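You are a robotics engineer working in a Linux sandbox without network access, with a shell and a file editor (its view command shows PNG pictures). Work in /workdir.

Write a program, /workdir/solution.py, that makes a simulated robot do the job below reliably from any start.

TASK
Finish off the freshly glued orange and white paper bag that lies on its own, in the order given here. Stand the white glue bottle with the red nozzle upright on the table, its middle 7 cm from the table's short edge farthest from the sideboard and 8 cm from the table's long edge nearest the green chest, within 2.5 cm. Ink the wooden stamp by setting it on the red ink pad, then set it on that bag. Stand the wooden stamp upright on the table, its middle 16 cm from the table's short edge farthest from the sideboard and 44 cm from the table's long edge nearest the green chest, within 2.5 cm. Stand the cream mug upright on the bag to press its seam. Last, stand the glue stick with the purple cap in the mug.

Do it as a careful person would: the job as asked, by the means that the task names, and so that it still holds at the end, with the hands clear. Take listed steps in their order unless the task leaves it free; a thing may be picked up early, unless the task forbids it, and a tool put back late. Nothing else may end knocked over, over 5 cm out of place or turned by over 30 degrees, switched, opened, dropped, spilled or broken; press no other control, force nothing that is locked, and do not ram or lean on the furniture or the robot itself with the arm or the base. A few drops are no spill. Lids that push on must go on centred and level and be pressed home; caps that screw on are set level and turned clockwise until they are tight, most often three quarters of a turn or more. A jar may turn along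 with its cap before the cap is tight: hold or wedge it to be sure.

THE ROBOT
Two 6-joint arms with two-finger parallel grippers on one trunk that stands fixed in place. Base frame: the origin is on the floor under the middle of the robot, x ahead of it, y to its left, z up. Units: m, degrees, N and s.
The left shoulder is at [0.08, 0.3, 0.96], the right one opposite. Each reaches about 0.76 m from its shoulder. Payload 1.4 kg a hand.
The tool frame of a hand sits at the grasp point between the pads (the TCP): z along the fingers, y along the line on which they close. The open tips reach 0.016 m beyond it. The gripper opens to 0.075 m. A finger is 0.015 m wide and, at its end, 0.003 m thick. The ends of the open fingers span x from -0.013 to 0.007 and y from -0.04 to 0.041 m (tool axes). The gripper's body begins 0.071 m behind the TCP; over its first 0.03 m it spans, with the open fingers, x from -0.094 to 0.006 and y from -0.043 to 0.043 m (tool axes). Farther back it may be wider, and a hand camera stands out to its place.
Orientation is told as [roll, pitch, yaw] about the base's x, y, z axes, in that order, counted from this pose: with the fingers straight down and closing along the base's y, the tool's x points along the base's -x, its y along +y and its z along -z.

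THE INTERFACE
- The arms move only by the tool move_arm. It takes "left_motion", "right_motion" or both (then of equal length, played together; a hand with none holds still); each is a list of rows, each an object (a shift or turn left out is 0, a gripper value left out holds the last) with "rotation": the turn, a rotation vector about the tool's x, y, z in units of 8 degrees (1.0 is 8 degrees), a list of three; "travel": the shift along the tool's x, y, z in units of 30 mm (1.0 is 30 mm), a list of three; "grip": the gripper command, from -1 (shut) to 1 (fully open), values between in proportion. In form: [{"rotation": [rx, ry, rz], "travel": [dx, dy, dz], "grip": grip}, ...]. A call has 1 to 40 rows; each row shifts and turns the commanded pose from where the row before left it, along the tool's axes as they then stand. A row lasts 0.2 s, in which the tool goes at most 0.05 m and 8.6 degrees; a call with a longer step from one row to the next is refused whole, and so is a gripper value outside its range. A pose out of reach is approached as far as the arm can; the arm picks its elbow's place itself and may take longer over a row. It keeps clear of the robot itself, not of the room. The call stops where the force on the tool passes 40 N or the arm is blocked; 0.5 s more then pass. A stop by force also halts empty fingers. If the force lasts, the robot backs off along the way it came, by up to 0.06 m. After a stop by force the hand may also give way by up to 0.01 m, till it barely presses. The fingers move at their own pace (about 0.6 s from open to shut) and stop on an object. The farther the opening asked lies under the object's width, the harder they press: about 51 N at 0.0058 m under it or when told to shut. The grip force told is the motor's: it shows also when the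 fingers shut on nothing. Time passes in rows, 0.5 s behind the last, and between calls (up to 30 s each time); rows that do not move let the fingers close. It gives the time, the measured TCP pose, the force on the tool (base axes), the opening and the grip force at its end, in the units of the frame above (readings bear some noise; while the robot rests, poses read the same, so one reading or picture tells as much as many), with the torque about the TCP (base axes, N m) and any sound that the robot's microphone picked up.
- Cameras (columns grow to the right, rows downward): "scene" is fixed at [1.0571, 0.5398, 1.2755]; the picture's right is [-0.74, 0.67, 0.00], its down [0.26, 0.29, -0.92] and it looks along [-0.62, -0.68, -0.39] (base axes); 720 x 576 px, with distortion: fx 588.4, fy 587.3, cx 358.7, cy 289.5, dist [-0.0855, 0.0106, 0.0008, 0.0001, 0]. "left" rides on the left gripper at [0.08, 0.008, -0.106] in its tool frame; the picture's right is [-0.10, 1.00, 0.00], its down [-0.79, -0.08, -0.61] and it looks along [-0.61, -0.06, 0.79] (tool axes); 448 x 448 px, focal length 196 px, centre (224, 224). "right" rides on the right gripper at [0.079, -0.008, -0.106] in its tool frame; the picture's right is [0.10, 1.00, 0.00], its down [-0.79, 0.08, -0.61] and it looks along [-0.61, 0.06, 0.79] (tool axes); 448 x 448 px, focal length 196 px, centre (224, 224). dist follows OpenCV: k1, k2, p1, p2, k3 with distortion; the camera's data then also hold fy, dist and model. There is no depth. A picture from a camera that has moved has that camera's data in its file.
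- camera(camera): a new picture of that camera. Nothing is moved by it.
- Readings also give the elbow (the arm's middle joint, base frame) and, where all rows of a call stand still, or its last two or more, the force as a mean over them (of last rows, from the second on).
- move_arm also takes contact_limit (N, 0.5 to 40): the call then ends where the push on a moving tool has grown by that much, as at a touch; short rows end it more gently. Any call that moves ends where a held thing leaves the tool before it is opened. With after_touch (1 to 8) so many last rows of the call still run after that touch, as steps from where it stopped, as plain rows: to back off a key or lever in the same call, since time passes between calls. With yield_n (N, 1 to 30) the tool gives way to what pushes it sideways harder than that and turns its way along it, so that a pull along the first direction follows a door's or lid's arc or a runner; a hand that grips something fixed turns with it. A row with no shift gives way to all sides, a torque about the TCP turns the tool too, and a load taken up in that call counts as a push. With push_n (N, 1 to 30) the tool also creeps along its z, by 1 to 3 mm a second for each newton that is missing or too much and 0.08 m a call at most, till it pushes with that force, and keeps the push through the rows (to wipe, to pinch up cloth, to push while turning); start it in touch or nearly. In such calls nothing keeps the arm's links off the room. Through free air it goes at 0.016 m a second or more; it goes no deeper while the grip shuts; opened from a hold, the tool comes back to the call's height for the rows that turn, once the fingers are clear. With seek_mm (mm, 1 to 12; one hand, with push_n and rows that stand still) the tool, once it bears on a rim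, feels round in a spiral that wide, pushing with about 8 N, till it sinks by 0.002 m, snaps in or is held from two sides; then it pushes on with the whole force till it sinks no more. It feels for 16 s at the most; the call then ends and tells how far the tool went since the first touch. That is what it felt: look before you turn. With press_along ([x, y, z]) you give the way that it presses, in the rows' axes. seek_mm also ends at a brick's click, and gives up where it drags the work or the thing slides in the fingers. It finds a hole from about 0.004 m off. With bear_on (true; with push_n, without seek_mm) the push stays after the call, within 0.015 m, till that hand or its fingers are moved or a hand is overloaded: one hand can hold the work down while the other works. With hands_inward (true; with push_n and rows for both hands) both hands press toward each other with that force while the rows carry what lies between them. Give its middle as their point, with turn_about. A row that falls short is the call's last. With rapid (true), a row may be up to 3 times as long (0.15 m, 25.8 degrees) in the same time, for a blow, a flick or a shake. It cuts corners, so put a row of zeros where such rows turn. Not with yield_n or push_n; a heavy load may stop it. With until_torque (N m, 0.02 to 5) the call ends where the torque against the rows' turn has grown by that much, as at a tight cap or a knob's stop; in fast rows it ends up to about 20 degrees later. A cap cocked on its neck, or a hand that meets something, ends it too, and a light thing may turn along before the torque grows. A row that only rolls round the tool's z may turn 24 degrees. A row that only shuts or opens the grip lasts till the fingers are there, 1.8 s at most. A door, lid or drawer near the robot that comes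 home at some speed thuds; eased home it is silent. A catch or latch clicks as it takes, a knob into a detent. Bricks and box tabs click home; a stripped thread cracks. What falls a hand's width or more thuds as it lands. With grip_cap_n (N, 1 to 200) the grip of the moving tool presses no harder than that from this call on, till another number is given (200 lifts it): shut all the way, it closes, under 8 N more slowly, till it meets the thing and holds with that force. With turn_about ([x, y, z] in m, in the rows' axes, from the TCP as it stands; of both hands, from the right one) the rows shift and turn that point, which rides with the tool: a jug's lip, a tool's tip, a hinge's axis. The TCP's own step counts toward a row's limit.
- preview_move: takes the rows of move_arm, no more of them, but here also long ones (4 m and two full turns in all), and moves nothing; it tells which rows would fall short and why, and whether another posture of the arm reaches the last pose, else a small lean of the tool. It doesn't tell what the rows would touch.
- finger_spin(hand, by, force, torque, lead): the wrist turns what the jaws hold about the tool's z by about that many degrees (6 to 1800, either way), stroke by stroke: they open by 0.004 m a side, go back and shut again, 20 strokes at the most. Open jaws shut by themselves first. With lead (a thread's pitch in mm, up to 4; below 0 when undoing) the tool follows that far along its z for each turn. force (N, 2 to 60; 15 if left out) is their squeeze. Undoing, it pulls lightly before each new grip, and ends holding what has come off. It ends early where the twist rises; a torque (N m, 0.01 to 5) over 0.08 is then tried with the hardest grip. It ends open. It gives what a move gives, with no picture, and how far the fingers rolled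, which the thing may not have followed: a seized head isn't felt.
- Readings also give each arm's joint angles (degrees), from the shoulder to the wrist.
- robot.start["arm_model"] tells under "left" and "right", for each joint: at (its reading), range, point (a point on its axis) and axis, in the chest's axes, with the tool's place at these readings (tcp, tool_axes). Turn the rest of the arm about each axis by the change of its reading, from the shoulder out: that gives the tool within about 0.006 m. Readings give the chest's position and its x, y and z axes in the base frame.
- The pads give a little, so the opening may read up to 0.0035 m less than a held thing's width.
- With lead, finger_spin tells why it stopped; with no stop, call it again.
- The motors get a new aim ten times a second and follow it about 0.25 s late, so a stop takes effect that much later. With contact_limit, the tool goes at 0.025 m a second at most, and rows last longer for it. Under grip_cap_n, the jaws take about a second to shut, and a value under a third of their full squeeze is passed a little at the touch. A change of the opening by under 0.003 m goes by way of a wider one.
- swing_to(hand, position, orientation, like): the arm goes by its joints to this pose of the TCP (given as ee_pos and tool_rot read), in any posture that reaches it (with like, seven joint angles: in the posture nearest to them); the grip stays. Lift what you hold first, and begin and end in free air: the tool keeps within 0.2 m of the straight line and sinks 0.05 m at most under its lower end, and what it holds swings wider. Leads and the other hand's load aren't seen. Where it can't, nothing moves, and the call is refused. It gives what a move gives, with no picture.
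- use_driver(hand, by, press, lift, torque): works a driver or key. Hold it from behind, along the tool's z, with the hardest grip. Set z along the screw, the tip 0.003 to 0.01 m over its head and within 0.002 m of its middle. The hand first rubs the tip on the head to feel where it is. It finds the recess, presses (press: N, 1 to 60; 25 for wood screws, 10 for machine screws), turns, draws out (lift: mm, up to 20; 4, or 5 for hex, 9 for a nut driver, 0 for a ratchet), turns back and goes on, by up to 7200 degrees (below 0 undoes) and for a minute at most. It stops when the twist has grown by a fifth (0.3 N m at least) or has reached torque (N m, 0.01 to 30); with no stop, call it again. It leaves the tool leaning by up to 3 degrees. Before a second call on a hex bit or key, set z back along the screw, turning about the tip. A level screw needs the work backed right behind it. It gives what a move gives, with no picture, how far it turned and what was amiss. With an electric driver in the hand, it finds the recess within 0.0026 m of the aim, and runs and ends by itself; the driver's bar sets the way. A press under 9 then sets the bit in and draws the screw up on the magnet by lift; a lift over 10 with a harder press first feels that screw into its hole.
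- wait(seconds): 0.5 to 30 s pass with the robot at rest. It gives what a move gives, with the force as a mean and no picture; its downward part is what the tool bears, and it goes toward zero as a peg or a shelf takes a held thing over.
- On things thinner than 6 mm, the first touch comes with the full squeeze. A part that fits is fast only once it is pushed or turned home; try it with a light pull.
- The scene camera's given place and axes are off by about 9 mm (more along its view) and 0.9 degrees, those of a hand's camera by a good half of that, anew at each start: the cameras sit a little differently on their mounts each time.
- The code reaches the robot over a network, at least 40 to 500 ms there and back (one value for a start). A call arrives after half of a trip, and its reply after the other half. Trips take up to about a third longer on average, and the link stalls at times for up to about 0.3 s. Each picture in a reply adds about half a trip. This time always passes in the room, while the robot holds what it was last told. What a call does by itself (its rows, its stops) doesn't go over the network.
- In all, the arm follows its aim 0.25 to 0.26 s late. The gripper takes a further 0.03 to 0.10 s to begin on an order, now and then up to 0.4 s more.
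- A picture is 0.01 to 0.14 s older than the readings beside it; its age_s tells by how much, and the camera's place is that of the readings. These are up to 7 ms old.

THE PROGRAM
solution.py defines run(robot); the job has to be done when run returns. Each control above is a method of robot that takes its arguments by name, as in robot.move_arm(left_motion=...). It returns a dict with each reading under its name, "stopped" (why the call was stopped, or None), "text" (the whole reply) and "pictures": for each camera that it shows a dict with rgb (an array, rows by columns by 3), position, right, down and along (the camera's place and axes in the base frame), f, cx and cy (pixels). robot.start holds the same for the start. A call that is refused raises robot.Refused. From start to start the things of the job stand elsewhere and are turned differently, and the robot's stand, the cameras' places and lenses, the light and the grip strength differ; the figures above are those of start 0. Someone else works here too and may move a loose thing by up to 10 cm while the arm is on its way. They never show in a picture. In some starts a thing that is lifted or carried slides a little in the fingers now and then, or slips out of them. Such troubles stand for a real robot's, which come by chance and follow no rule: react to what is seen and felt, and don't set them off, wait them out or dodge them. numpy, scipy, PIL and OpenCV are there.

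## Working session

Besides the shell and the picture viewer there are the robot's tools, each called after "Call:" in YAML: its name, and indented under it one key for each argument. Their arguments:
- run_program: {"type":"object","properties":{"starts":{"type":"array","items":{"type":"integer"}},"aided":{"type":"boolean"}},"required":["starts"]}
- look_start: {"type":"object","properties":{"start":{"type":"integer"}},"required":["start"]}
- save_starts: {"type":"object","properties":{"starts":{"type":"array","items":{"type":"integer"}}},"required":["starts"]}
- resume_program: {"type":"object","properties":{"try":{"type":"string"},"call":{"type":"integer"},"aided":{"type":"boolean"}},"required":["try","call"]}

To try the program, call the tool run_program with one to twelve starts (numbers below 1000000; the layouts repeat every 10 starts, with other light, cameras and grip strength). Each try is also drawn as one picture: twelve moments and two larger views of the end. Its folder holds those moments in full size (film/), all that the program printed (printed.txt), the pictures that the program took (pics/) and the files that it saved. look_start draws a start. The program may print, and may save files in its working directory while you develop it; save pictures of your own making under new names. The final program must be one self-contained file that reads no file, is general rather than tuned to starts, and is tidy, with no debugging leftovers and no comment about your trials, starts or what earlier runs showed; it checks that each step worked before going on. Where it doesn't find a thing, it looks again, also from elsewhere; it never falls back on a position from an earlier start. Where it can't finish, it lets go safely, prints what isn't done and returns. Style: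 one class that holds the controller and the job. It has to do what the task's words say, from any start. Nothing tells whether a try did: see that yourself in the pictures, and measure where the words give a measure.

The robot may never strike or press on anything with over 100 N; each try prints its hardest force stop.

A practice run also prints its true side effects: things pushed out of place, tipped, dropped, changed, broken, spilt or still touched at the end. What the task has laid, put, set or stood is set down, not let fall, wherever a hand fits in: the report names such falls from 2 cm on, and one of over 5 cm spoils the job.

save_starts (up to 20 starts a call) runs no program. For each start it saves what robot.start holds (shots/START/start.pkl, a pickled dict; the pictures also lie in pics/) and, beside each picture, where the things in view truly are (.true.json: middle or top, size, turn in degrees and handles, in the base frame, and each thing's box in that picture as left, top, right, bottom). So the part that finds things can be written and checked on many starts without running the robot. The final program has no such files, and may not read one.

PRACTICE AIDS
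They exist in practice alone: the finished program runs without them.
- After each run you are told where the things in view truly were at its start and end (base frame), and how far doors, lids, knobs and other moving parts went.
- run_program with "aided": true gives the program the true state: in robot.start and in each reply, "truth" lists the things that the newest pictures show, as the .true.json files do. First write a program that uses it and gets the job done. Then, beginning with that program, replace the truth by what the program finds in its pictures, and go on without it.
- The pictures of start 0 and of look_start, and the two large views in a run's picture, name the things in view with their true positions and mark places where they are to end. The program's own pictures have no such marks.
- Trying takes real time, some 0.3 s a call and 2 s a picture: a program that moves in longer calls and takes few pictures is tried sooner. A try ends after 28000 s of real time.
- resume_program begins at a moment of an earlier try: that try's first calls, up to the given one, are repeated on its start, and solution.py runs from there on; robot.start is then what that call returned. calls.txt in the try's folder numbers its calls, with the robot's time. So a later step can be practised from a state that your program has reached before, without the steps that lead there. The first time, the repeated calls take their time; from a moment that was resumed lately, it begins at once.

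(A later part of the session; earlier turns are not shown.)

Call:
run_program:
  starts: [1000,1013,1028,1031,2005,2106,2209,2302]
  aided: true

```text
start 1000: the program ran to its end; ended at 461 s after 257 calls; force stops 0; side effects: none; picture: runs/010_start1000/film.png
truly, at the start (base frame, m): glue bottle middle [0.403, -0.238, 0.765], turned -87.0 degrees; rubber stamp middle [0.71, 0.074, 0.789], turned 0.0 degrees; ink pad top [0.653, -0.023, 0.764], turned -90.0 degrees; folded bag blank middle [0.379, -0.047, 0.751], its own corners [[0.348, 0.037, 0.751], [0.345, -0.112, 0.751], [0.33, -0.125, 0.751], [0.334, 0.038, 0.751]], 49% lying open; mug middle [0.759, -0.274, 0.797], turned 8.0 degrees; glue stick middle [0.531, -0.273, 0.798], turned 109.0 degrees; pressed-flat bag blank middle [0.422, 0.299, 0.754], its own corners [[0.517, 0.281, 0.754], [0.398, 0.393, 0.754], [0.327, 0.317, 0.754], [0.447, 0.206, 0.754]], 100% lying open; glue cap middle [0.354, -0.24, 0.765], turned -87.0 degrees; printed sheet middle [0.425, 0.254, 0.753], its own corners [[0.326, 0.372, 0.753], [0.298, 0.164, 0.753], [0.524, 0.135, 0.752], [0.552, 0.343, 0.752]], 100% lying open; printed sheet middle [0.426, 0.252, 0.753], its own corners [[0.326, 0.371, 0.753], [0.3, 0.162, 0.753], [0.526, 0.134, 0.753], [0.552, 0.343, 0.753]], 100% lying open; printed sheet middle [0.43, 0.256, 0.752], its own corners [[0.333, 0.377, 0.752], [0.302, 0.17, 0.752], [0.527, 0.136, 0.752], [0.558, 0.343, 0.751]], 100% lying open; printed sheet middle [0.428, 0.251, 0.752], its own corners [[0.327, 0.369, 0.752], [0.303, 0.16, 0.752], [0.529, 0.134, 0.752], [0.553, 0.343, 0.752]], 100% lying open; glue nozzle middle [0.335, -0.242, 0.765], turned to -0.0 degrees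 (shut 0.0, open 180.0); printed sheet middle [0.419, 0.244, 0.75], its own corners [[0.314, 0.358, 0.75], [0.297, 0.149, 0.75], [0.524, 0.131, 0.75], [0.541, 0.34, 0.75]], 100% lying open; plain sheet middle [0.413, 0.433, 0.808], its own corners [[0.288, 0.411, 0.797], [0.477, 0.322, 0.811], [0.539, 0.455, 0.799], [0.349, 0.544, 0.812]], 100% lying open; pressed-flat bag blank middle [0.47, 0.206, 0.761], its own corners [[0.374, 0.213, 0.763], [0.505, 0.117, 0.762], [0.566, 0.2, 0.757], [0.435, 0.296, 0.758]], 100% lying open
truly, at the end (base frame, m): glue bottle middle [0.372, -0.241, 0.799], turned 179.0 degrees; rubber stamp middle [0.73, -0.148, 0.789], turned -121.0 degrees; ink pad top [0.653, -0.023, 0.764], turned -90.0 degrees; folded bag blank middle [0.378, -0.049, 0.751], its own corners [[0.348, 0.036, 0.751], [0.345, -0.113, 0.751], [0.329, -0.127, 0.751], [0.334, 0.036, 0.751]], 48% lying open; mug middle [0.799, -0.265, 0.797], turned 20.0 degrees; glue stick middle [0.531, -0.273, 0.798], turned 109.0 degrees; plain sheet middle [0.413, 0.433, 0.808], its own corners [[0.288, 0.411, 0.797], [0.477, 0.322, 0.811], [0.539, 0.455, 0.799], [0.349, 0.544, 0.812]], 100% lying open; glue nozzle middle [0.371, -0.241, 0.868], turned to 0.0 degrees (shut 0.0, open 180.0); glue cap middle [0.372, -0.241, 0.849], turned 179.0 degrees; drink sachet middle [0.491, 0.414, 0.798], turned -91.0 degrees; drink sachet middle [0.49, 0.412, 0.789], turned -94.0 degrees; wafer pack middle [0.502, 0.52, 0.77], turned -25.0 degrees; wooden bowl middle [0.51, 0.502, 0.781], turned -90.0 degrees; wooden stick middle [0.562, 0.579, 0.82], turned -22.0 degrees; pressed-flat bag blank middle [0.422, 0.299, 0.754], its own corners [[0.517, 0.281, 0.754], [0.398, 0.393, 0.754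], [0.327, 0.317, 0.754], [0.447, 0.206, 0.754]], 100% lying open; printed sheet middle [0.426, 0.252, 0.753], its own corners [[0.326, 0.371, 0.753], [0.3, 0.162, 0.753], [0.526, 0.134, 0.753], [0.552, 0.343, 0.753]], 100% lying open
truly, parts that move: glue nozzle turns from 0 (shut) to 180 (open) degrees: -0 at the start, -0 to -0 on the way, 0 at the end
Giving up: I cannot get the mug to its place.
Not done: stand the mug on the bag; stand the glue stick in the mug.
calls 258 real 894

start 1013: the program ran to its end; ended at 408 s after 256 calls; force stops 0; side effects: none; picture: runs/010_start1013/film.png
truly, at the start (base frame, m): glue bottle middle [0.353, -0.288, 0.765], turned -87.0 degrees; rubber stamp middle [0.6, 0.02, 0.789], turned 0.0 degrees; ink pad top [0.603, -0.073, 0.764], turned -90.0 degrees; folded bag blank middle [0.329, -0.097, 0.751], its own corners [[0.298, -0.013, 0.751], [0.295, -0.162, 0.751], [0.28, -0.175, 0.751], [0.284, -0.012, 0.751]], 49% lying open; mug middle [0.594, -0.314, 0.797], turned 85.0 degrees; glue stick middle [0.451, -0.341, 0.798], turned -92.0 degrees; plain sheet middle [0.363, 0.383, 0.808], its own corners [[0.238, 0.361, 0.797], [0.427, 0.272, 0.811], [0.489, 0.405, 0.799], [0.299, 0.494, 0.812]], 100% lying open; glue nozzle middle [0.285, -0.292, 0.765], turned to -0.0 degrees (shut 0.0, open 180.0); glue cap middle [0.304, -0.29, 0.765], turned -87.0 degrees; drink sachet middle [0.441, 0.364, 0.798], turned -91.0 degrees; drink sachet middle [0.44, 0.362, 0.789], turned -94.0 degrees; pressed-flat bag blank middle [0.372, 0.249, 0.754], its own corners [[0.467, 0.231, 0.754], [0.348, 0.342, 0.754], [0.278, 0.267, 0.754], [0.397, 0.156, 0.754]], 100% lying open; drink sachet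 middle [0.439, 0.364, 0.781], turned -88.0 degrees; drink sachet middle [0.438, 0.362, 0.773], turned -91.0 degrees; printed sheet middle [0.375, 0.203, 0.753], its own corners [[0.276, 0.322, 0.753], [0.248, 0.114, 0.753], [0.474, 0.084, 0.752], [0.502, 0.293, 0.752]], 100% lying open; printed sheet middle [0.376, 0.202, 0.753], its own corners [[0.276, 0.321, 0.753], [0.25, 0.112, 0.753], [0.476, 0.084, 0.753], [0.502, 0.293, 0.753]], 100% lying open
truly, at the end (base frame, m): glue bottle middle [0.322, -0.294, 0.799], turned 165.0 degrees; rubber stamp middle [0.679, -0.196, 0.789], turned -103.0 degrees; ink pad top [0.603, -0.073, 0.764], turned -90.0 degrees; folded bag blank middle [0.329, -0.098, 0.75], its own corners [[0.298, -0.013, 0.751], [0.295, -0.162, 0.751], [0.28, -0.176, 0.751], [0.284, -0.013, 0.751]], 49% lying open; mug middle [0.311, -0.097, 0.798], turned 167.0 degrees; glue stick middle [0.331, -0.1, 0.806], turned -37.0 degrees; glue nozzle middle [0.322, -0.294, 0.868], turned to 0.0 degrees (shut 0.0, open 180.0); plain sheet middle [0.363, 0.383, 0.808], its own corners [[0.238, 0.361, 0.797], [0.427, 0.272, 0.811], [0.489, 0.405, 0.799], [0.299, 0.494, 0.812]], 100% lying open; glue cap middle [0.322, -0.294, 0.849], turned 165.0 degrees; cracker pack middle [0.378, 0.455, 0.777], turned -15.0 degrees; wafer pack middle [0.452, 0.47, 0.77], turned -25.0 degrees; drink sachet middle [0.441, 0.364, 0.798], turned -91.0 degrees; drink sachet middle [0.44, 0.362, 0.789], turned -94.0 degrees; wooden bowl middle [0.46, 0.452, 0.781], turned -90.0 degrees; drink sachet middle [0.439, 0.364, 0.781], turned -88.0 degrees; drink sachet middle [0.438, 0.362, 0.773], turned -91.0 degrees
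truly, parts that move: glue nozzle turns from 0 (shut) to 180 (open) degrees: -0 at the start, -0 to -0 on the way, 0 at the end
calls 257 real 881

start 1028: the program ran to its end; ended at 119 s after 50 calls; force stops 0; side effects: none; picture: runs/010_start1028/film.png
truly, at the start (base frame, m): glue bottle middle [0.303, -0.238, 0.765], turned -87.0 degrees; rubber stamp middle [0.547, 0.072, 0.789], turned 0.0 degrees; ink pad top [0.553, -0.023, 0.764], turned -90.0 degrees; folded bag blank middle [0.279, -0.047, 0.751], its own corners [[0.248, 0.037, 0.751], [0.245, -0.112, 0.751], [0.23, -0.125, 0.751], [0.234, 0.038, 0.751]], 49% lying open; mug middle [0.614, -0.266, 0.797], turned -94.0 degrees; glue stick middle [0.396, -0.237, 0.798], turned -138.0 degrees; drink sachet middle [0.391, 0.414, 0.798], turned -91.0 degrees; jar lid middle [0.453, -0.219, 0.775], turned 59.0 degrees; drink sachet middle [0.39, 0.412, 0.789], turned -94.0 degrees; pressed-flat bag blank middle [0.322, 0.299, 0.754], its own corners [[0.417, 0.281, 0.754], [0.298, 0.393, 0.754], [0.227, 0.317, 0.754], [0.347, 0.206, 0.754]], 100% lying open; drink sachet middle [0.389, 0.414, 0.781], turned -88.0 degrees; balm jar middle [0.453, -0.219, 0.764], turned 59.0 degrees; printed sheet middle [0.33, 0.256, 0.752], its own corners [[0.233, 0.377, 0.752], [0.202, 0.17, 0.752], [0.427, 0.136, 0.752], [0.458, 0.343, 0.751]], 100% lying open; pressed-flat bag blank middle [0.37, 0.206, 0.761], its own corners [[0.274, 0.213, 0.763], [0.405, 0.117, 0.762], [0.466, 0.2, 0.757], [0.335, 0.296, 0.758]], 100% lying open; printed sheet middle [0.326, 0.252, 0.753], its own corners [[0.226, 0.371, 0.753], [0.2, 0.162, 0.753], [0.426, 0.134, 0.753], [0.452, 0.343, 0.753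]], 100% lying open; printed sheet middle [0.328, 0.251, 0.752], its own corners [[0.227, 0.369, 0.752], [0.203, 0.16, 0.752], [0.429, 0.134, 0.752], [0.453, 0.343, 0.752]], 100% lying open
truly, at the end (base frame, m): glue bottle middle [0.303, -0.238, 0.765], turned -87.0 degrees; rubber stamp middle [0.547, 0.072, 0.789], turned 0.0 degrees; ink pad top [0.553, -0.023, 0.764], turned -90.0 degrees; folded bag blank middle [0.279, -0.047, 0.751], its own corners [[0.248, 0.037, 0.751], [0.245, -0.112, 0.751], [0.23, -0.125, 0.751], [0.234, 0.038, 0.751]], 49% lying open; mug middle [0.614, -0.266, 0.797], turned -94.0 degrees; glue stick middle [0.396, -0.237, 0.798], turned -138.0 degrees; plain sheet middle [0.313, 0.433, 0.808], its own corners [[0.188, 0.411, 0.797], [0.377, 0.322, 0.811], [0.439, 0.455, 0.799], [0.249, 0.544, 0.812]], 100% lying open; cracker pack middle [0.328, 0.505, 0.777], turned -15.0 degrees; drink sachet middle [0.391, 0.414, 0.798], turned -91.0 degrees; drink sachet middle [0.39, 0.412, 0.789], turned -94.0 degrees; drink sachet middle [0.389, 0.414, 0.781], turned -88.0 degrees; wafer pack middle [0.402, 0.52, 0.77], turned -25.0 degrees; drink sachet middle [0.388, 0.412, 0.773], turned -91.0 degrees; wooden bowl middle [0.41, 0.502, 0.781], turned -90.0 degrees; wooden stick middle [0.462, 0.579, 0.82], turned -22.0 degrees; cake pack middle [0.489, 0.453, 0.781], turned -30.0 degrees
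truly, parts that move: glue nozzle turns from 0 (shut) to 180 (open) degrees: -0 at the start, -0 to -0 on the way, -0 at the end
Giving up: I cannot find the glue bottle.
Not done: stand the glue bottle at its place; ink the stamp; stamp the bag; stand the stamp at its place; stand the mug on the bag; stand the glue stick in the mug.
calls 51 real 240

start 1031: the program ran to its end; ended at 1248 s after 620 calls; force stops 0; side effects: none; picture: runs/010_start1031/film.png
truly, at the start (base frame, m): glue bottle middle [0.488, 0.082, 0.765], turned -42.0 degrees; rubber stamp middle [0.513, 0.534, 0.789], turned 45.0 degrees; ink pad top [0.513, 0.411, 0.764], turned -45.0 degrees; folded bag blank middle [0.337, 0.199, 0.751], its own corners [[0.255, 0.237, 0.751], [0.358, 0.13, 0.751], [0.357, 0.109, 0.751], [0.245, 0.228, 0.751]], 49% lying open; mug middle [0.691, 0.244, 0.797], turned -50.0 degrees; glue stick middle [0.568, 0.128, 0.798], turned -155.0 degrees; top bag of the finished pile middle [0.455, 0.325, 0.771], its own corners [[0.361, 0.326, 0.768], [0.497, 0.236, 0.772], [0.554, 0.321, 0.772], [0.418, 0.411, 0.767]], 100% lying open; second bag of the finished pile middle [0.458, 0.32, 0.77], its own corners [[0.365, 0.32, 0.767], [0.501, 0.231, 0.771], [0.557, 0.317, 0.771], [0.421, 0.406, 0.766]], 100% lying open; pressed-flat waffle bag middle [0.454, 0.293, 0.752], its own corners [[0.357, 0.29, 0.752], [0.498, 0.208, 0.752], [0.55, 0.296, 0.752], [0.409, 0.379, 0.752]], 100% lying open; pressed-flat waffle bag middle [0.452, 0.29, 0.751], its own corners [[0.355, 0.285, 0.751], [0.498, 0.206, 0.751], [0.548, 0.296, 0.751], [0.406, 0.375, 0.751]], 100% lying open; pressed-flat waffle bag middle [0.482, 0.288, 0.767],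 its own corners [[0.386, 0.284, 0.767], [0.527, 0.203, 0.767], [0.578, 0.292, 0.766], [0.437, 0.373, 0.766]], 100% lying open; pressed-flat waffle bag middle [0.48, 0.288, 0.764], its own corners [[0.383, 0.287, 0.764], [0.522, 0.201, 0.764], [0.576, 0.289, 0.764], [0.437, 0.374, 0.764]], 100% lying open; pressed-flat waffle bag middle [0.487, 0.293, 0.769], its own corners [[0.391, 0.286, 0.769], [0.534, 0.209, 0.769], [0.583, 0.299, 0.768], [0.439, 0.377, 0.768]], 100% lying open; pressed-flat waffle bag middle [0.473, 0.282, 0.761], its own corners [[0.377, 0.288, 0.761], [0.509, 0.192, 0.761], [0.57, 0.275, 0.76], [0.438, 0.371, 0.761]], 100% lying open; pressed-flat waffle bag middle [0.486, 0.29, 0.768], its own corners [[0.39, 0.284, 0.768], [0.533, 0.206, 0.768], [0.582, 0.296, 0.767], [0.439, 0.374, 0.767]], 100% lying open; pressed-flat waffle bag middle [0.47, 0.28, 0.759], its own corners [[0.374, 0.291, 0.759], [0.502, 0.189, 0.759], [0.566, 0.27, 0.758], [0.439, 0.371, 0.759]], 100% lying open
truly, at the end (base frame, m): glue bottle middle [0.464, 0.057, 0.799], turned 14.0 degrees; rubber stamp middle [0.654, 0.376, 0.789], turned 13.0 degrees; ink pad top [0.513, 0.411, 0.764], turned -45.0 degrees; folded bag blank middle [0.334, 0.195, 0.751], its own corners [[0.259, 0.245, 0.751], [0.345, 0.123, 0.751], [0.34, 0.103, 0.751], [0.248, 0.237, 0.751]], 51% lying open; mug middle [0.333, 0.351, 0.797], turned 58.0 degrees; glue stick middle [0.343, 0.343, 0.805], turned 6.0 degrees; pressed-flat bag blank middle [0.263, 0.472, 0.765], its own corners [[0.176, 0.429, 0.768], [0.338, 0.412, 0.766], [0.349, 0.514, 0.76], [0.187, 0.532, 0.763]], 100% lying open; top blank of the fanned pile middle [0.254, 0.444, 0.769], its own corners [[0.166, 0.427,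 0.77], [0.313, 0.401, 0.77], [0.324, 0.384, 0.771], [0.163, 0.413, 0.771]], 51% lying open; pressed-flat bag blank middle [0.252, 0.443, 0.768], its own corners [[0.163, 0.405, 0.77], [0.324, 0.38, 0.769], [0.34, 0.482, 0.764], [0.179, 0.506, 0.765]], 100% lying open; pressed-flat bag blank middle [0.251, 0.451, 0.766], its own corners [[0.165, 0.405, 0.768], [0.328, 0.393, 0.766], [0.335, 0.496, 0.761], [0.173, 0.508, 0.763]], 100% lying open; pressed-flat bag blank middle [0.287, 0.484, 0.762], its own corners [[0.21, 0.426, 0.767], [0.373, 0.439, 0.761], [0.364, 0.542, 0.755], [0.202, 0.529, 0.761]], 100% lying open; pressed-flat bag blank middle [0.251, 0.442, 0.764], its own corners [[0.171, 0.388, 0.766], [0.334, 0.393, 0.764], [0.331, 0.496, 0.758], [0.168, 0.491, 0.761]], 100% lying open; pressed-flat bag blank middle [0.237, 0.438, 0.763], its own corners [[0.158, 0.383, 0.764], [0.321, 0.39, 0.764], [0.317, 0.492, 0.758], [0.154, 0.486, 0.759]], 100% lying open; pressed-flat bag blank middle [0.221, 0.443, 0.761], its own corners [[0.149, 0.38, 0.763], [0.31, 0.404, 0.762], [0.294, 0.506, 0.757], [0.133, 0.481, 0.758]], 100% lying open; pressed-flat bag blank middle [0.226, 0.428, 0.761], its own corners [[0.148, 0.37, 0.762], [0.311, 0.382, 0.762], [0.303, 0.485, 0.757], [0.141, 0.473, 0.757]], 100% lying open; pressed-flat bag blank middle [0.226, 0.423, 0.76], its own corners [[0.155, 0.358, 0.761], [0.315, 0.387, 0.761], [0.297, 0.489, 0.756], [0.137, 0.459, 0.757]], 100% lying open
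truly, parts that move: glue nozzle turns from 0 (shut) to 180 (open) degrees: -0 at the start, -0 to -0 on the way, 0 at the end
Giving up: I cannot get the mug to its place.
Not done: stand the mug on the bag; stand the glue stick in the mug.
calls 621 real 3843

start 2005: the program ran to its end; ended at 353 s after 219 calls; force stops 0; side effects: none; picture: runs/010_start2005/film.png
truly, at the start (base frame, m): glue bottle middle [0.353, -0.188, 0.765], turned -87.0 degrees; rubber stamp middle [0.629, 0.111, 0.789], turned 0.0 degrees; ink pad top [0.603, 0.027, 0.764], turned -90.0 degrees; folded bag blank middle [0.329, 0.003, 0.751], its own corners [[0.298, 0.087, 0.751], [0.295, -0.062, 0.751], [0.28, -0.075, 0.751], [0.284, 0.088, 0.751]], 49% lying open; mug middle [0.639, -0.21, 0.797], turned -78.0 degrees; glue stick middle [0.503, -0.225, 0.798], turned -139.0 degrees; glue nozzle middle [0.285, -0.192, 0.765], turned to -0.0 degrees (shut 0.0, open 180.0); glue cap middle [0.304, -0.19, 0.765], turned -87.0 degrees; printed sheet middle [0.376, 0.302, 0.753], its own corners [[0.276, 0.421, 0.753], [0.25, 0.212, 0.753], [0.476, 0.184, 0.753], [0.502, 0.393, 0.753]], 100% lying open; printed sheet middle [0.375, 0.303, 0.753], its own corners [[0.276, 0.422, 0.753], [0.248, 0.214, 0.753], [0.474, 0.184, 0.752], [0.502, 0.393, 0.752]], 100% lying open; printed sheet middle [0.369, 0.294, 0.75], its own corners [[0.264, 0.408, 0.75], [0.247, 0.199, 0.75], [0.474, 0.181, 0.75], [0.491, 0.39, 0.75]], 100% lying open; printed sheet middle [0.378, 0.301, 0.752], its own corners [[0.277, 0.419, 0.752], [0.253, 0.21, 0.752], [0.479, 0.184, 0.752], [0.503, 0.393, 0.752]], 100% lying open; pressed-flat bag blank middle [0.372, 0.349, 0.754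], its own corners [[0.467, 0.331, 0.754], [0.348, 0.442, 0.754], [0.278, 0.367, 0.754], [0.397, 0.256, 0.754]], 100% lying open; printed sheet middle [0.38, 0.306, 0.752], its own corners [[0.283, 0.427, 0.752], [0.252, 0.219, 0.752], [0.477, 0.186, 0.752], [0.508, 0.393, 0.751]], 100% lying open; printed sheet middle [0.38, 0.298, 0.751], its own corners [[0.282, 0.418, 0.751], [0.253, 0.21, 0.751], [0.478, 0.179, 0.751], [0.508, 0.387, 0.751]], 100% lying open; plain sheet middle [0.363, 0.483, 0.808], its own corners [[0.238, 0.461, 0.797], [0.427, 0.372, 0.811], [0.489, 0.505, 0.799], [0.299, 0.594, 0.812]], 100% lying open
truly, at the end (base frame, m): glue bottle middle [0.316, -0.189, 0.799], turned -180.0 degrees; rubber stamp middle [0.681, -0.1, 0.789], turned -180.0 degrees; ink pad top [0.603, 0.027, 0.764], turned -90.0 degrees; folded bag blank middle [0.328, 0.004, 0.75], its own corners [[0.297, 0.088, 0.751], [0.295, -0.061, 0.751], [0.28, -0.075, 0.751], [0.283, 0.088, 0.751]], 49% lying open; mug middle [0.342, -0.01, 0.798], turned -56.0 degrees; glue stick middle [0.331, 0.002, 0.806], turned -79.0 degrees; plain sheet middle [0.363, 0.483, 0.808], its own corners [[0.238, 0.461, 0.797], [0.427, 0.372, 0.811], [0.489, 0.505, 0.799], [0.299, 0.594, 0.812]], 100% lying open; drink sachet middle [0.441, 0.464, 0.798], turned -91.0 degrees; drink sachet middle [0.44, 0.462, 0.789], turned -94.0 degrees; drink sachet middle [0.439, 0.464, 0.781], turned -88.0 degrees; drink sachet middle [0.438, 0.462, 0.773], turned -91.0 degrees; wooden bowl middle [0.46, 0.552, 0.781], turned -90.0 degrees; pressed-flat bag blank middle [0.372, 0.349, 0.754], its own corners [[0.467, 0.331, 0.754], [0.348, 0.442, 0.754], [0.278, 0.367, 0.754], [0.397, 0.256, 0.754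]], 100% lying open; glue nozzle middle [0.315, -0.189, 0.868], turned to 0.0 degrees (shut 0.0, open 180.0); glue cap middle [0.316, -0.189, 0.849], turned -180.0 degrees; printed sheet middle [0.375, 0.303, 0.753], its own corners [[0.276, 0.422, 0.753], [0.248, 0.214, 0.753], [0.474, 0.184, 0.752], [0.502, 0.393, 0.752]], 100% lying open
truly, parts that move: glue nozzle turns from 0 (shut) to 180 (open) degrees: -0 at the start, -0 to -0 on the way, 0 at the end
calls 220 real 798

start 2106: the program ran to its end; ended at 389 s after 218 calls; force stops 0; side effects: none; picture: runs/010_start2106/film.png
truly, at the start (base frame, m): glue bottle middle [0.353, -0.238, 0.765], turned -87.0 degrees; rubber stamp middle [0.66, 0.063, 0.789], turned 0.0 degrees; ink pad top [0.603, -0.023, 0.764], turned -90.0 degrees; folded bag blank middle [0.329, -0.047, 0.751], its own corners [[0.298, 0.037, 0.751], [0.295, -0.112, 0.751], [0.28, -0.125, 0.751], [0.284, 0.038, 0.751]], 49% lying open; mug middle [0.726, -0.254, 0.797], turned -40.0 degrees; glue stick middle [0.496, -0.281, 0.798], turned -143.0 degrees; pressed-flat bag blank middle [0.372, 0.299, 0.754], its own corners [[0.467, 0.281, 0.754], [0.348, 0.393, 0.754], [0.277, 0.317, 0.754], [0.397, 0.206, 0.754]], 100% lying open; printed sheet middle [0.38, 0.256, 0.752], its own corners [[0.283, 0.377, 0.752], [0.252, 0.17, 0.752], [0.477, 0.136, 0.752], [0.508, 0.343, 0.751]], 100% lying open; printed sheet middle [0.376, 0.252, 0.753], its own corners [[0.276, 0.371, 0.753], [0.25, 0.162, 0.753], [0.476, 0.134, 0.753], [0.502, 0.343, 0.753]], 100% lying open; printed sheet middle [0.375, 0.254, 0.753], its own corners [[0.276, 0.372, 0.753], [0.248, 0.164, 0.753], [0.474, 0.135, 0.752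], [0.502, 0.343, 0.752]], 100% lying open; printed sheet middle [0.378, 0.251, 0.752], its own corners [[0.277, 0.369, 0.752], [0.253, 0.16, 0.752], [0.479, 0.134, 0.752], [0.503, 0.343, 0.752]], 100% lying open; drink sachet middle [0.441, 0.414, 0.798], turned -91.0 degrees; printed sheet middle [0.369, 0.244, 0.75], its own corners [[0.264, 0.358, 0.75], [0.247, 0.149, 0.75], [0.474, 0.131, 0.75], [0.491, 0.34, 0.75]], 100% lying open; drink sachet middle [0.44, 0.412, 0.789], turned -94.0 degrees; plain sheet middle [0.363, 0.433, 0.808], its own corners [[0.238, 0.411, 0.797], [0.427, 0.322, 0.811], [0.489, 0.455, 0.799], [0.299, 0.544, 0.812]], 100% lying open; drink sachet middle [0.439, 0.414, 0.781], turned -88.0 degrees
truly, at the end (base frame, m): glue bottle middle [0.319, -0.245, 0.799], turned 179.0 degrees; rubber stamp middle [0.674, -0.154, 0.789], turned 14.0 degrees; ink pad top [0.603, -0.023, 0.764], turned -90.0 degrees; folded bag blank middle [0.328, -0.047, 0.75], its own corners [[0.298, 0.038, 0.751], [0.294, -0.111, 0.751], [0.279, -0.125, 0.751], [0.284, 0.038, 0.751]], 49% lying open; mug middle [0.339, -0.027, 0.798], turned 69.0 degrees; glue stick middle [0.333, -0.046, 0.806], turned -99.0 degrees; plain sheet middle [0.363, 0.433, 0.808], its own corners [[0.238, 0.411, 0.797], [0.427, 0.322, 0.811], [0.489, 0.455, 0.799], [0.299, 0.544, 0.812]], 100% lying open; cracker pack middle [0.378, 0.505, 0.777], turned -15.0 degrees; drink sachet middle [0.441, 0.414, 0.798], turned -91.0 degrees; drink sachet middle [0.44, 0.412, 0.789], turned -94.0 degrees; glue nozzle middle [0.318, -0.245, 0.868], turned to 0.0 degrees (shut 0.0, open 180.0); drink sachet middle [0.439, 0.414, 0.781], turned -88.0 degrees; glue cap middle [0.319, -0.245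, 0.849], turned 179.0 degrees; wafer pack middle [0.452, 0.52, 0.77], turned -25.0 degrees; drink sachet middle [0.438, 0.412, 0.773], turned -91.0 degrees; wooden bowl middle [0.46, 0.502, 0.781], turned -90.0 degrees
truly, parts that move: glue nozzle turns from 0 (shut) to 180 (open) degrees: -0 at the start, -0 to -0 on the way, 0 at the end
calls 219 real 799

start 2209: the program ran to its end; ended at 313 s after 182 calls; force stops 0; side effects: mug tipped; mug was dropped, not set down; mug was let fall 8 cm into its place; picture: runs/010_start2209/film.png
truly, at the start (base frame, m): glue bottle middle [0.353, -0.238, 0.765], turned -87.0 degrees; rubber stamp middle [0.706, 0.068, 0.789], turned 0.0 degrees; ink pad top [0.603, -0.023, 0.764], turned -90.0 degrees; folded bag blank middle [0.329, -0.047, 0.751], its own corners [[0.298, 0.037, 0.751], [0.295, -0.112, 0.751], [0.28, -0.125, 0.751], [0.284, 0.038, 0.751]], 49% lying open; mug middle [0.661, -0.263, 0.797], turned -80.0 degrees; glue stick middle [0.581, -0.257, 0.798], turned -176.0 degrees; plain sheet middle [0.363, 0.433, 0.808], its own corners [[0.238, 0.411, 0.797], [0.427, 0.322, 0.811], [0.489, 0.455, 0.799], [0.299, 0.544, 0.812]], 100% lying open; pressed-flat bag blank middle [0.372, 0.299, 0.754], its own corners [[0.467, 0.281, 0.754], [0.348, 0.392, 0.754], [0.278, 0.317, 0.754], [0.397, 0.206, 0.754]], 100% lying open; glue nozzle middle [0.285, -0.242, 0.765], turned to -0.0 degrees (shut 0.0, open 180.0); printed sheet middle [0.376, 0.252, 0.753], its own corners [[0.276, 0.371, 0.753], [0.25, 0.162, 0.753], [0.476, 0.134, 0.753], [0.502, 0.343, 0.753]], 100% lying open; printed sheet middle [0.375, 0.253, 0.753], its own corners [[0.276, 0.372, 0.753],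 [0.248, 0.164, 0.753], [0.474, 0.134, 0.752], [0.502, 0.343, 0.752]], 100% lying open; drink sachet middle [0.441, 0.414, 0.798], turned -91.0 degrees; printed sheet middle [0.378, 0.251, 0.752], its own corners [[0.277, 0.369, 0.752], [0.253, 0.16, 0.752], [0.479, 0.134, 0.752], [0.503, 0.343, 0.752]], 100% lying open; printed sheet middle [0.38, 0.256, 0.752], its own corners [[0.283, 0.377, 0.752], [0.252, 0.169, 0.752], [0.477, 0.136, 0.752], [0.508, 0.343, 0.751]], 100% lying open; glue cap middle [0.304, -0.24, 0.765], turned -87.0 degrees; printed sheet middle [0.369, 0.244, 0.75], its own corners [[0.264, 0.358, 0.75], [0.247, 0.149, 0.75], [0.474, 0.131, 0.75], [0.491, 0.34, 0.75]], 100% lying open
truly, at the end (base frame, m): glue bottle middle [0.317, -0.246, 0.799], turned 179.0 degrees; rubber stamp middle [0.675, -0.154, 0.789], turned -16.0 degrees; ink pad top [0.603, -0.023, 0.764], turned -90.0 degrees; folded bag blank middle [0.329, -0.048, 0.751], its own corners [[0.299, 0.037, 0.751], [0.295, -0.112, 0.751], [0.28, -0.126, 0.751], [0.285, 0.037, 0.751]], 50% lying open; mug middle [0.669, -0.238, 0.781], turned -127.0 degrees; glue stick middle [0.581, -0.257, 0.798], turned -176.0 degrees; plain sheet middle [0.363, 0.433, 0.808], its own corners [[0.238, 0.411, 0.797], [0.427, 0.322, 0.811], [0.489, 0.455, 0.799], [0.299, 0.544, 0.812]], 100% lying open; drink sachet middle [0.441, 0.414, 0.798], turned -91.0 degrees; drink sachet middle [0.44, 0.412, 0.789], turned -94.0 degrees; glue nozzle middle [0.317, -0.246, 0.868], turned to 0.0 degrees (shut 0.0, open 180.0); drink sachet middle [0.439, 0.414, 0.781], turned -88.0 degrees; wafer pack middle [0.452, 0.52, 0.77], turned -25.0 degrees; drink sachet middle [0.438, 0.412, 0.773], turned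 -91.0 degrees; glue cap middle [0.317, -0.246, 0.849], turned 179.0 degrees; wooden bowl middle [0.46, 0.502, 0.781], turned -90.0 degrees; drink sachet middle [0.437, 0.414, 0.764], turned -94.0 degrees
truly, parts that move: glue nozzle turns from 0 (shut) to 180 (open) degrees: -0 at the start, -0 to -0 on the way, 0 at the end
Giving up: I cannot find the mug.
Not done: stand the mug on the bag; stand the glue stick in the mug.
calls 183 real 656

start 2302: the program ran to its end; ended at 424 s after 210 calls; force stops 0; side effects: glue stick was dropped, not set down; picture: runs/010_start2302/film.png
truly, at the start (base frame, m): glue bottle middle [0.353, -0.188, 0.765], turned -87.0 degrees; rubber stamp middle [0.642, 0.116, 0.789], turned 0.0 degrees; ink pad top [0.603, 0.027, 0.764], turned -90.0 degrees; folded bag blank middle [0.329, 0.003, 0.751], its own corners [[0.298, 0.087, 0.751], [0.295, -0.062, 0.751], [0.28, -0.075, 0.751], [0.284, 0.088, 0.751]], 49% lying open; mug middle [0.674, -0.218, 0.797], turned -1.0 degrees; glue stick middle [0.374, -0.124, 0.798], turned -112.0 degrees; pressed-flat bag blank middle [0.42, 0.256, 0.761], its own corners [[0.324, 0.263, 0.763], [0.455, 0.167, 0.762], [0.516, 0.25, 0.757], [0.385, 0.346, 0.758]], 100% lying open; printed sheet middle [0.376, 0.302, 0.753], its own corners [[0.276, 0.421, 0.753], [0.25, 0.212, 0.753], [0.476, 0.184, 0.753], [0.502, 0.393, 0.753]], 100% lying open; printed sheet middle [0.378, 0.301, 0.752], its own corners [[0.277, 0.419, 0.752], [0.253, 0.21, 0.752], [0.479, 0.184, 0.752], [0.503, 0.393, 0.752]], 100% lying open; printed sheet middle [0.375, 0.304, 0.753], its own corners [[0.276, 0.422, 0.753], [0.248, 0.214, 0.753], [0.474, 0.185, 0.752], [0.502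, 0.393, 0.752]], 100% lying open; printed sheet middle [0.38, 0.306, 0.752], its own corners [[0.283, 0.427, 0.752], [0.252, 0.22, 0.752], [0.477, 0.186, 0.752], [0.508, 0.393, 0.751]], 100% lying open; printed sheet middle [0.38, 0.298, 0.751], its own corners [[0.282, 0.418, 0.751], [0.252, 0.21, 0.751], [0.478, 0.179, 0.751], [0.508, 0.387, 0.751]], 100% lying open; printed sheet middle [0.369, 0.294, 0.75], its own corners [[0.264, 0.408, 0.75], [0.247, 0.199, 0.75], [0.474, 0.181, 0.75], [0.491, 0.39, 0.75]], 100% lying open; pressed-flat bag blank middle [0.412, 0.243, 0.761], its own corners [[0.317, 0.257, 0.762], [0.44, 0.15, 0.762], [0.507, 0.228, 0.757], [0.384, 0.335, 0.757]], 100% lying open; pressed-flat bag blank middle [0.428, 0.242, 0.763], its own corners [[0.333, 0.259, 0.764], [0.452, 0.149, 0.764], [0.522, 0.224, 0.758], [0.403, 0.335, 0.76]], 100% lying open; pressed-flat bag blank middle [0.409, 0.239, 0.76], its own corners [[0.313, 0.243, 0.761], [0.447, 0.151, 0.761], [0.505, 0.235, 0.756], [0.371, 0.328, 0.757]], 100% lying open
truly, at the end (base frame, m): glue bottle middle [0.326, -0.191, 0.799], turned 46.0 degrees; rubber stamp middle [0.68, -0.099, 0.789], turned -179.0 degrees; ink pad top [0.603, 0.027, 0.764], turned -90.0 degrees; folded bag blank middle [0.329, 0.003, 0.75], its own corners [[0.298, 0.087, 0.751], [0.295, -0.062, 0.751], [0.28, -0.075, 0.751], [0.285, 0.088, 0.751]], 49% lying open; mug middle [0.343, 0.019, 0.798], turned 52.0 degrees; plain sheet middle [0.363, 0.483, 0.808], its own corners [[0.238, 0.461, 0.797], [0.427, 0.372, 0.811], [0.489, 0.505, 0.799], [0.299, 0.594, 0.812]], 100% lying open; drink sachet middle [0.441, 0.464, 0.798], turned -91.0 degrees; drink sachet middle [0.44, 0.462, 0.789], turned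 -94.0 degrees; drink sachet middle [0.439, 0.464, 0.781], turned -88.0 degrees; drink sachet middle [0.438, 0.462, 0.773], turned -91.0 degrees; drink sachet middle [0.437, 0.464, 0.764], turned -94.0 degrees; wooden bowl middle [0.46, 0.552, 0.781], turned -90.0 degrees; pressed-flat bag blank middle [0.372, 0.349, 0.754], its own corners [[0.467, 0.331, 0.754], [0.348, 0.443, 0.754], [0.277, 0.367, 0.754], [0.397, 0.256, 0.754]], 100% lying open; printed sheet middle [0.376, 0.302, 0.753], its own corners [[0.276, 0.421, 0.753], [0.25, 0.212, 0.753], [0.476, 0.184, 0.753], [0.502, 0.393, 0.753]], 100% lying open; printed sheet middle [0.38, 0.306, 0.752], its own corners [[0.283, 0.427, 0.752], [0.252, 0.22, 0.752], [0.477, 0.186, 0.752], [0.508, 0.393, 0.751]], 100% lying open; glue nozzle middle [0.326, -0.191, 0.868], turned to 0.0 degrees (shut 0.0, open 180.0)
truly, parts that move: glue nozzle turns from 0 (shut) to 180 (open) degrees: -0 at the start, -0 to -0 on the way, 0 at the end
Giving up: I cannot find the glue stick.
Not done: stand the glue stick in the mug.
calls 211 real 879
```

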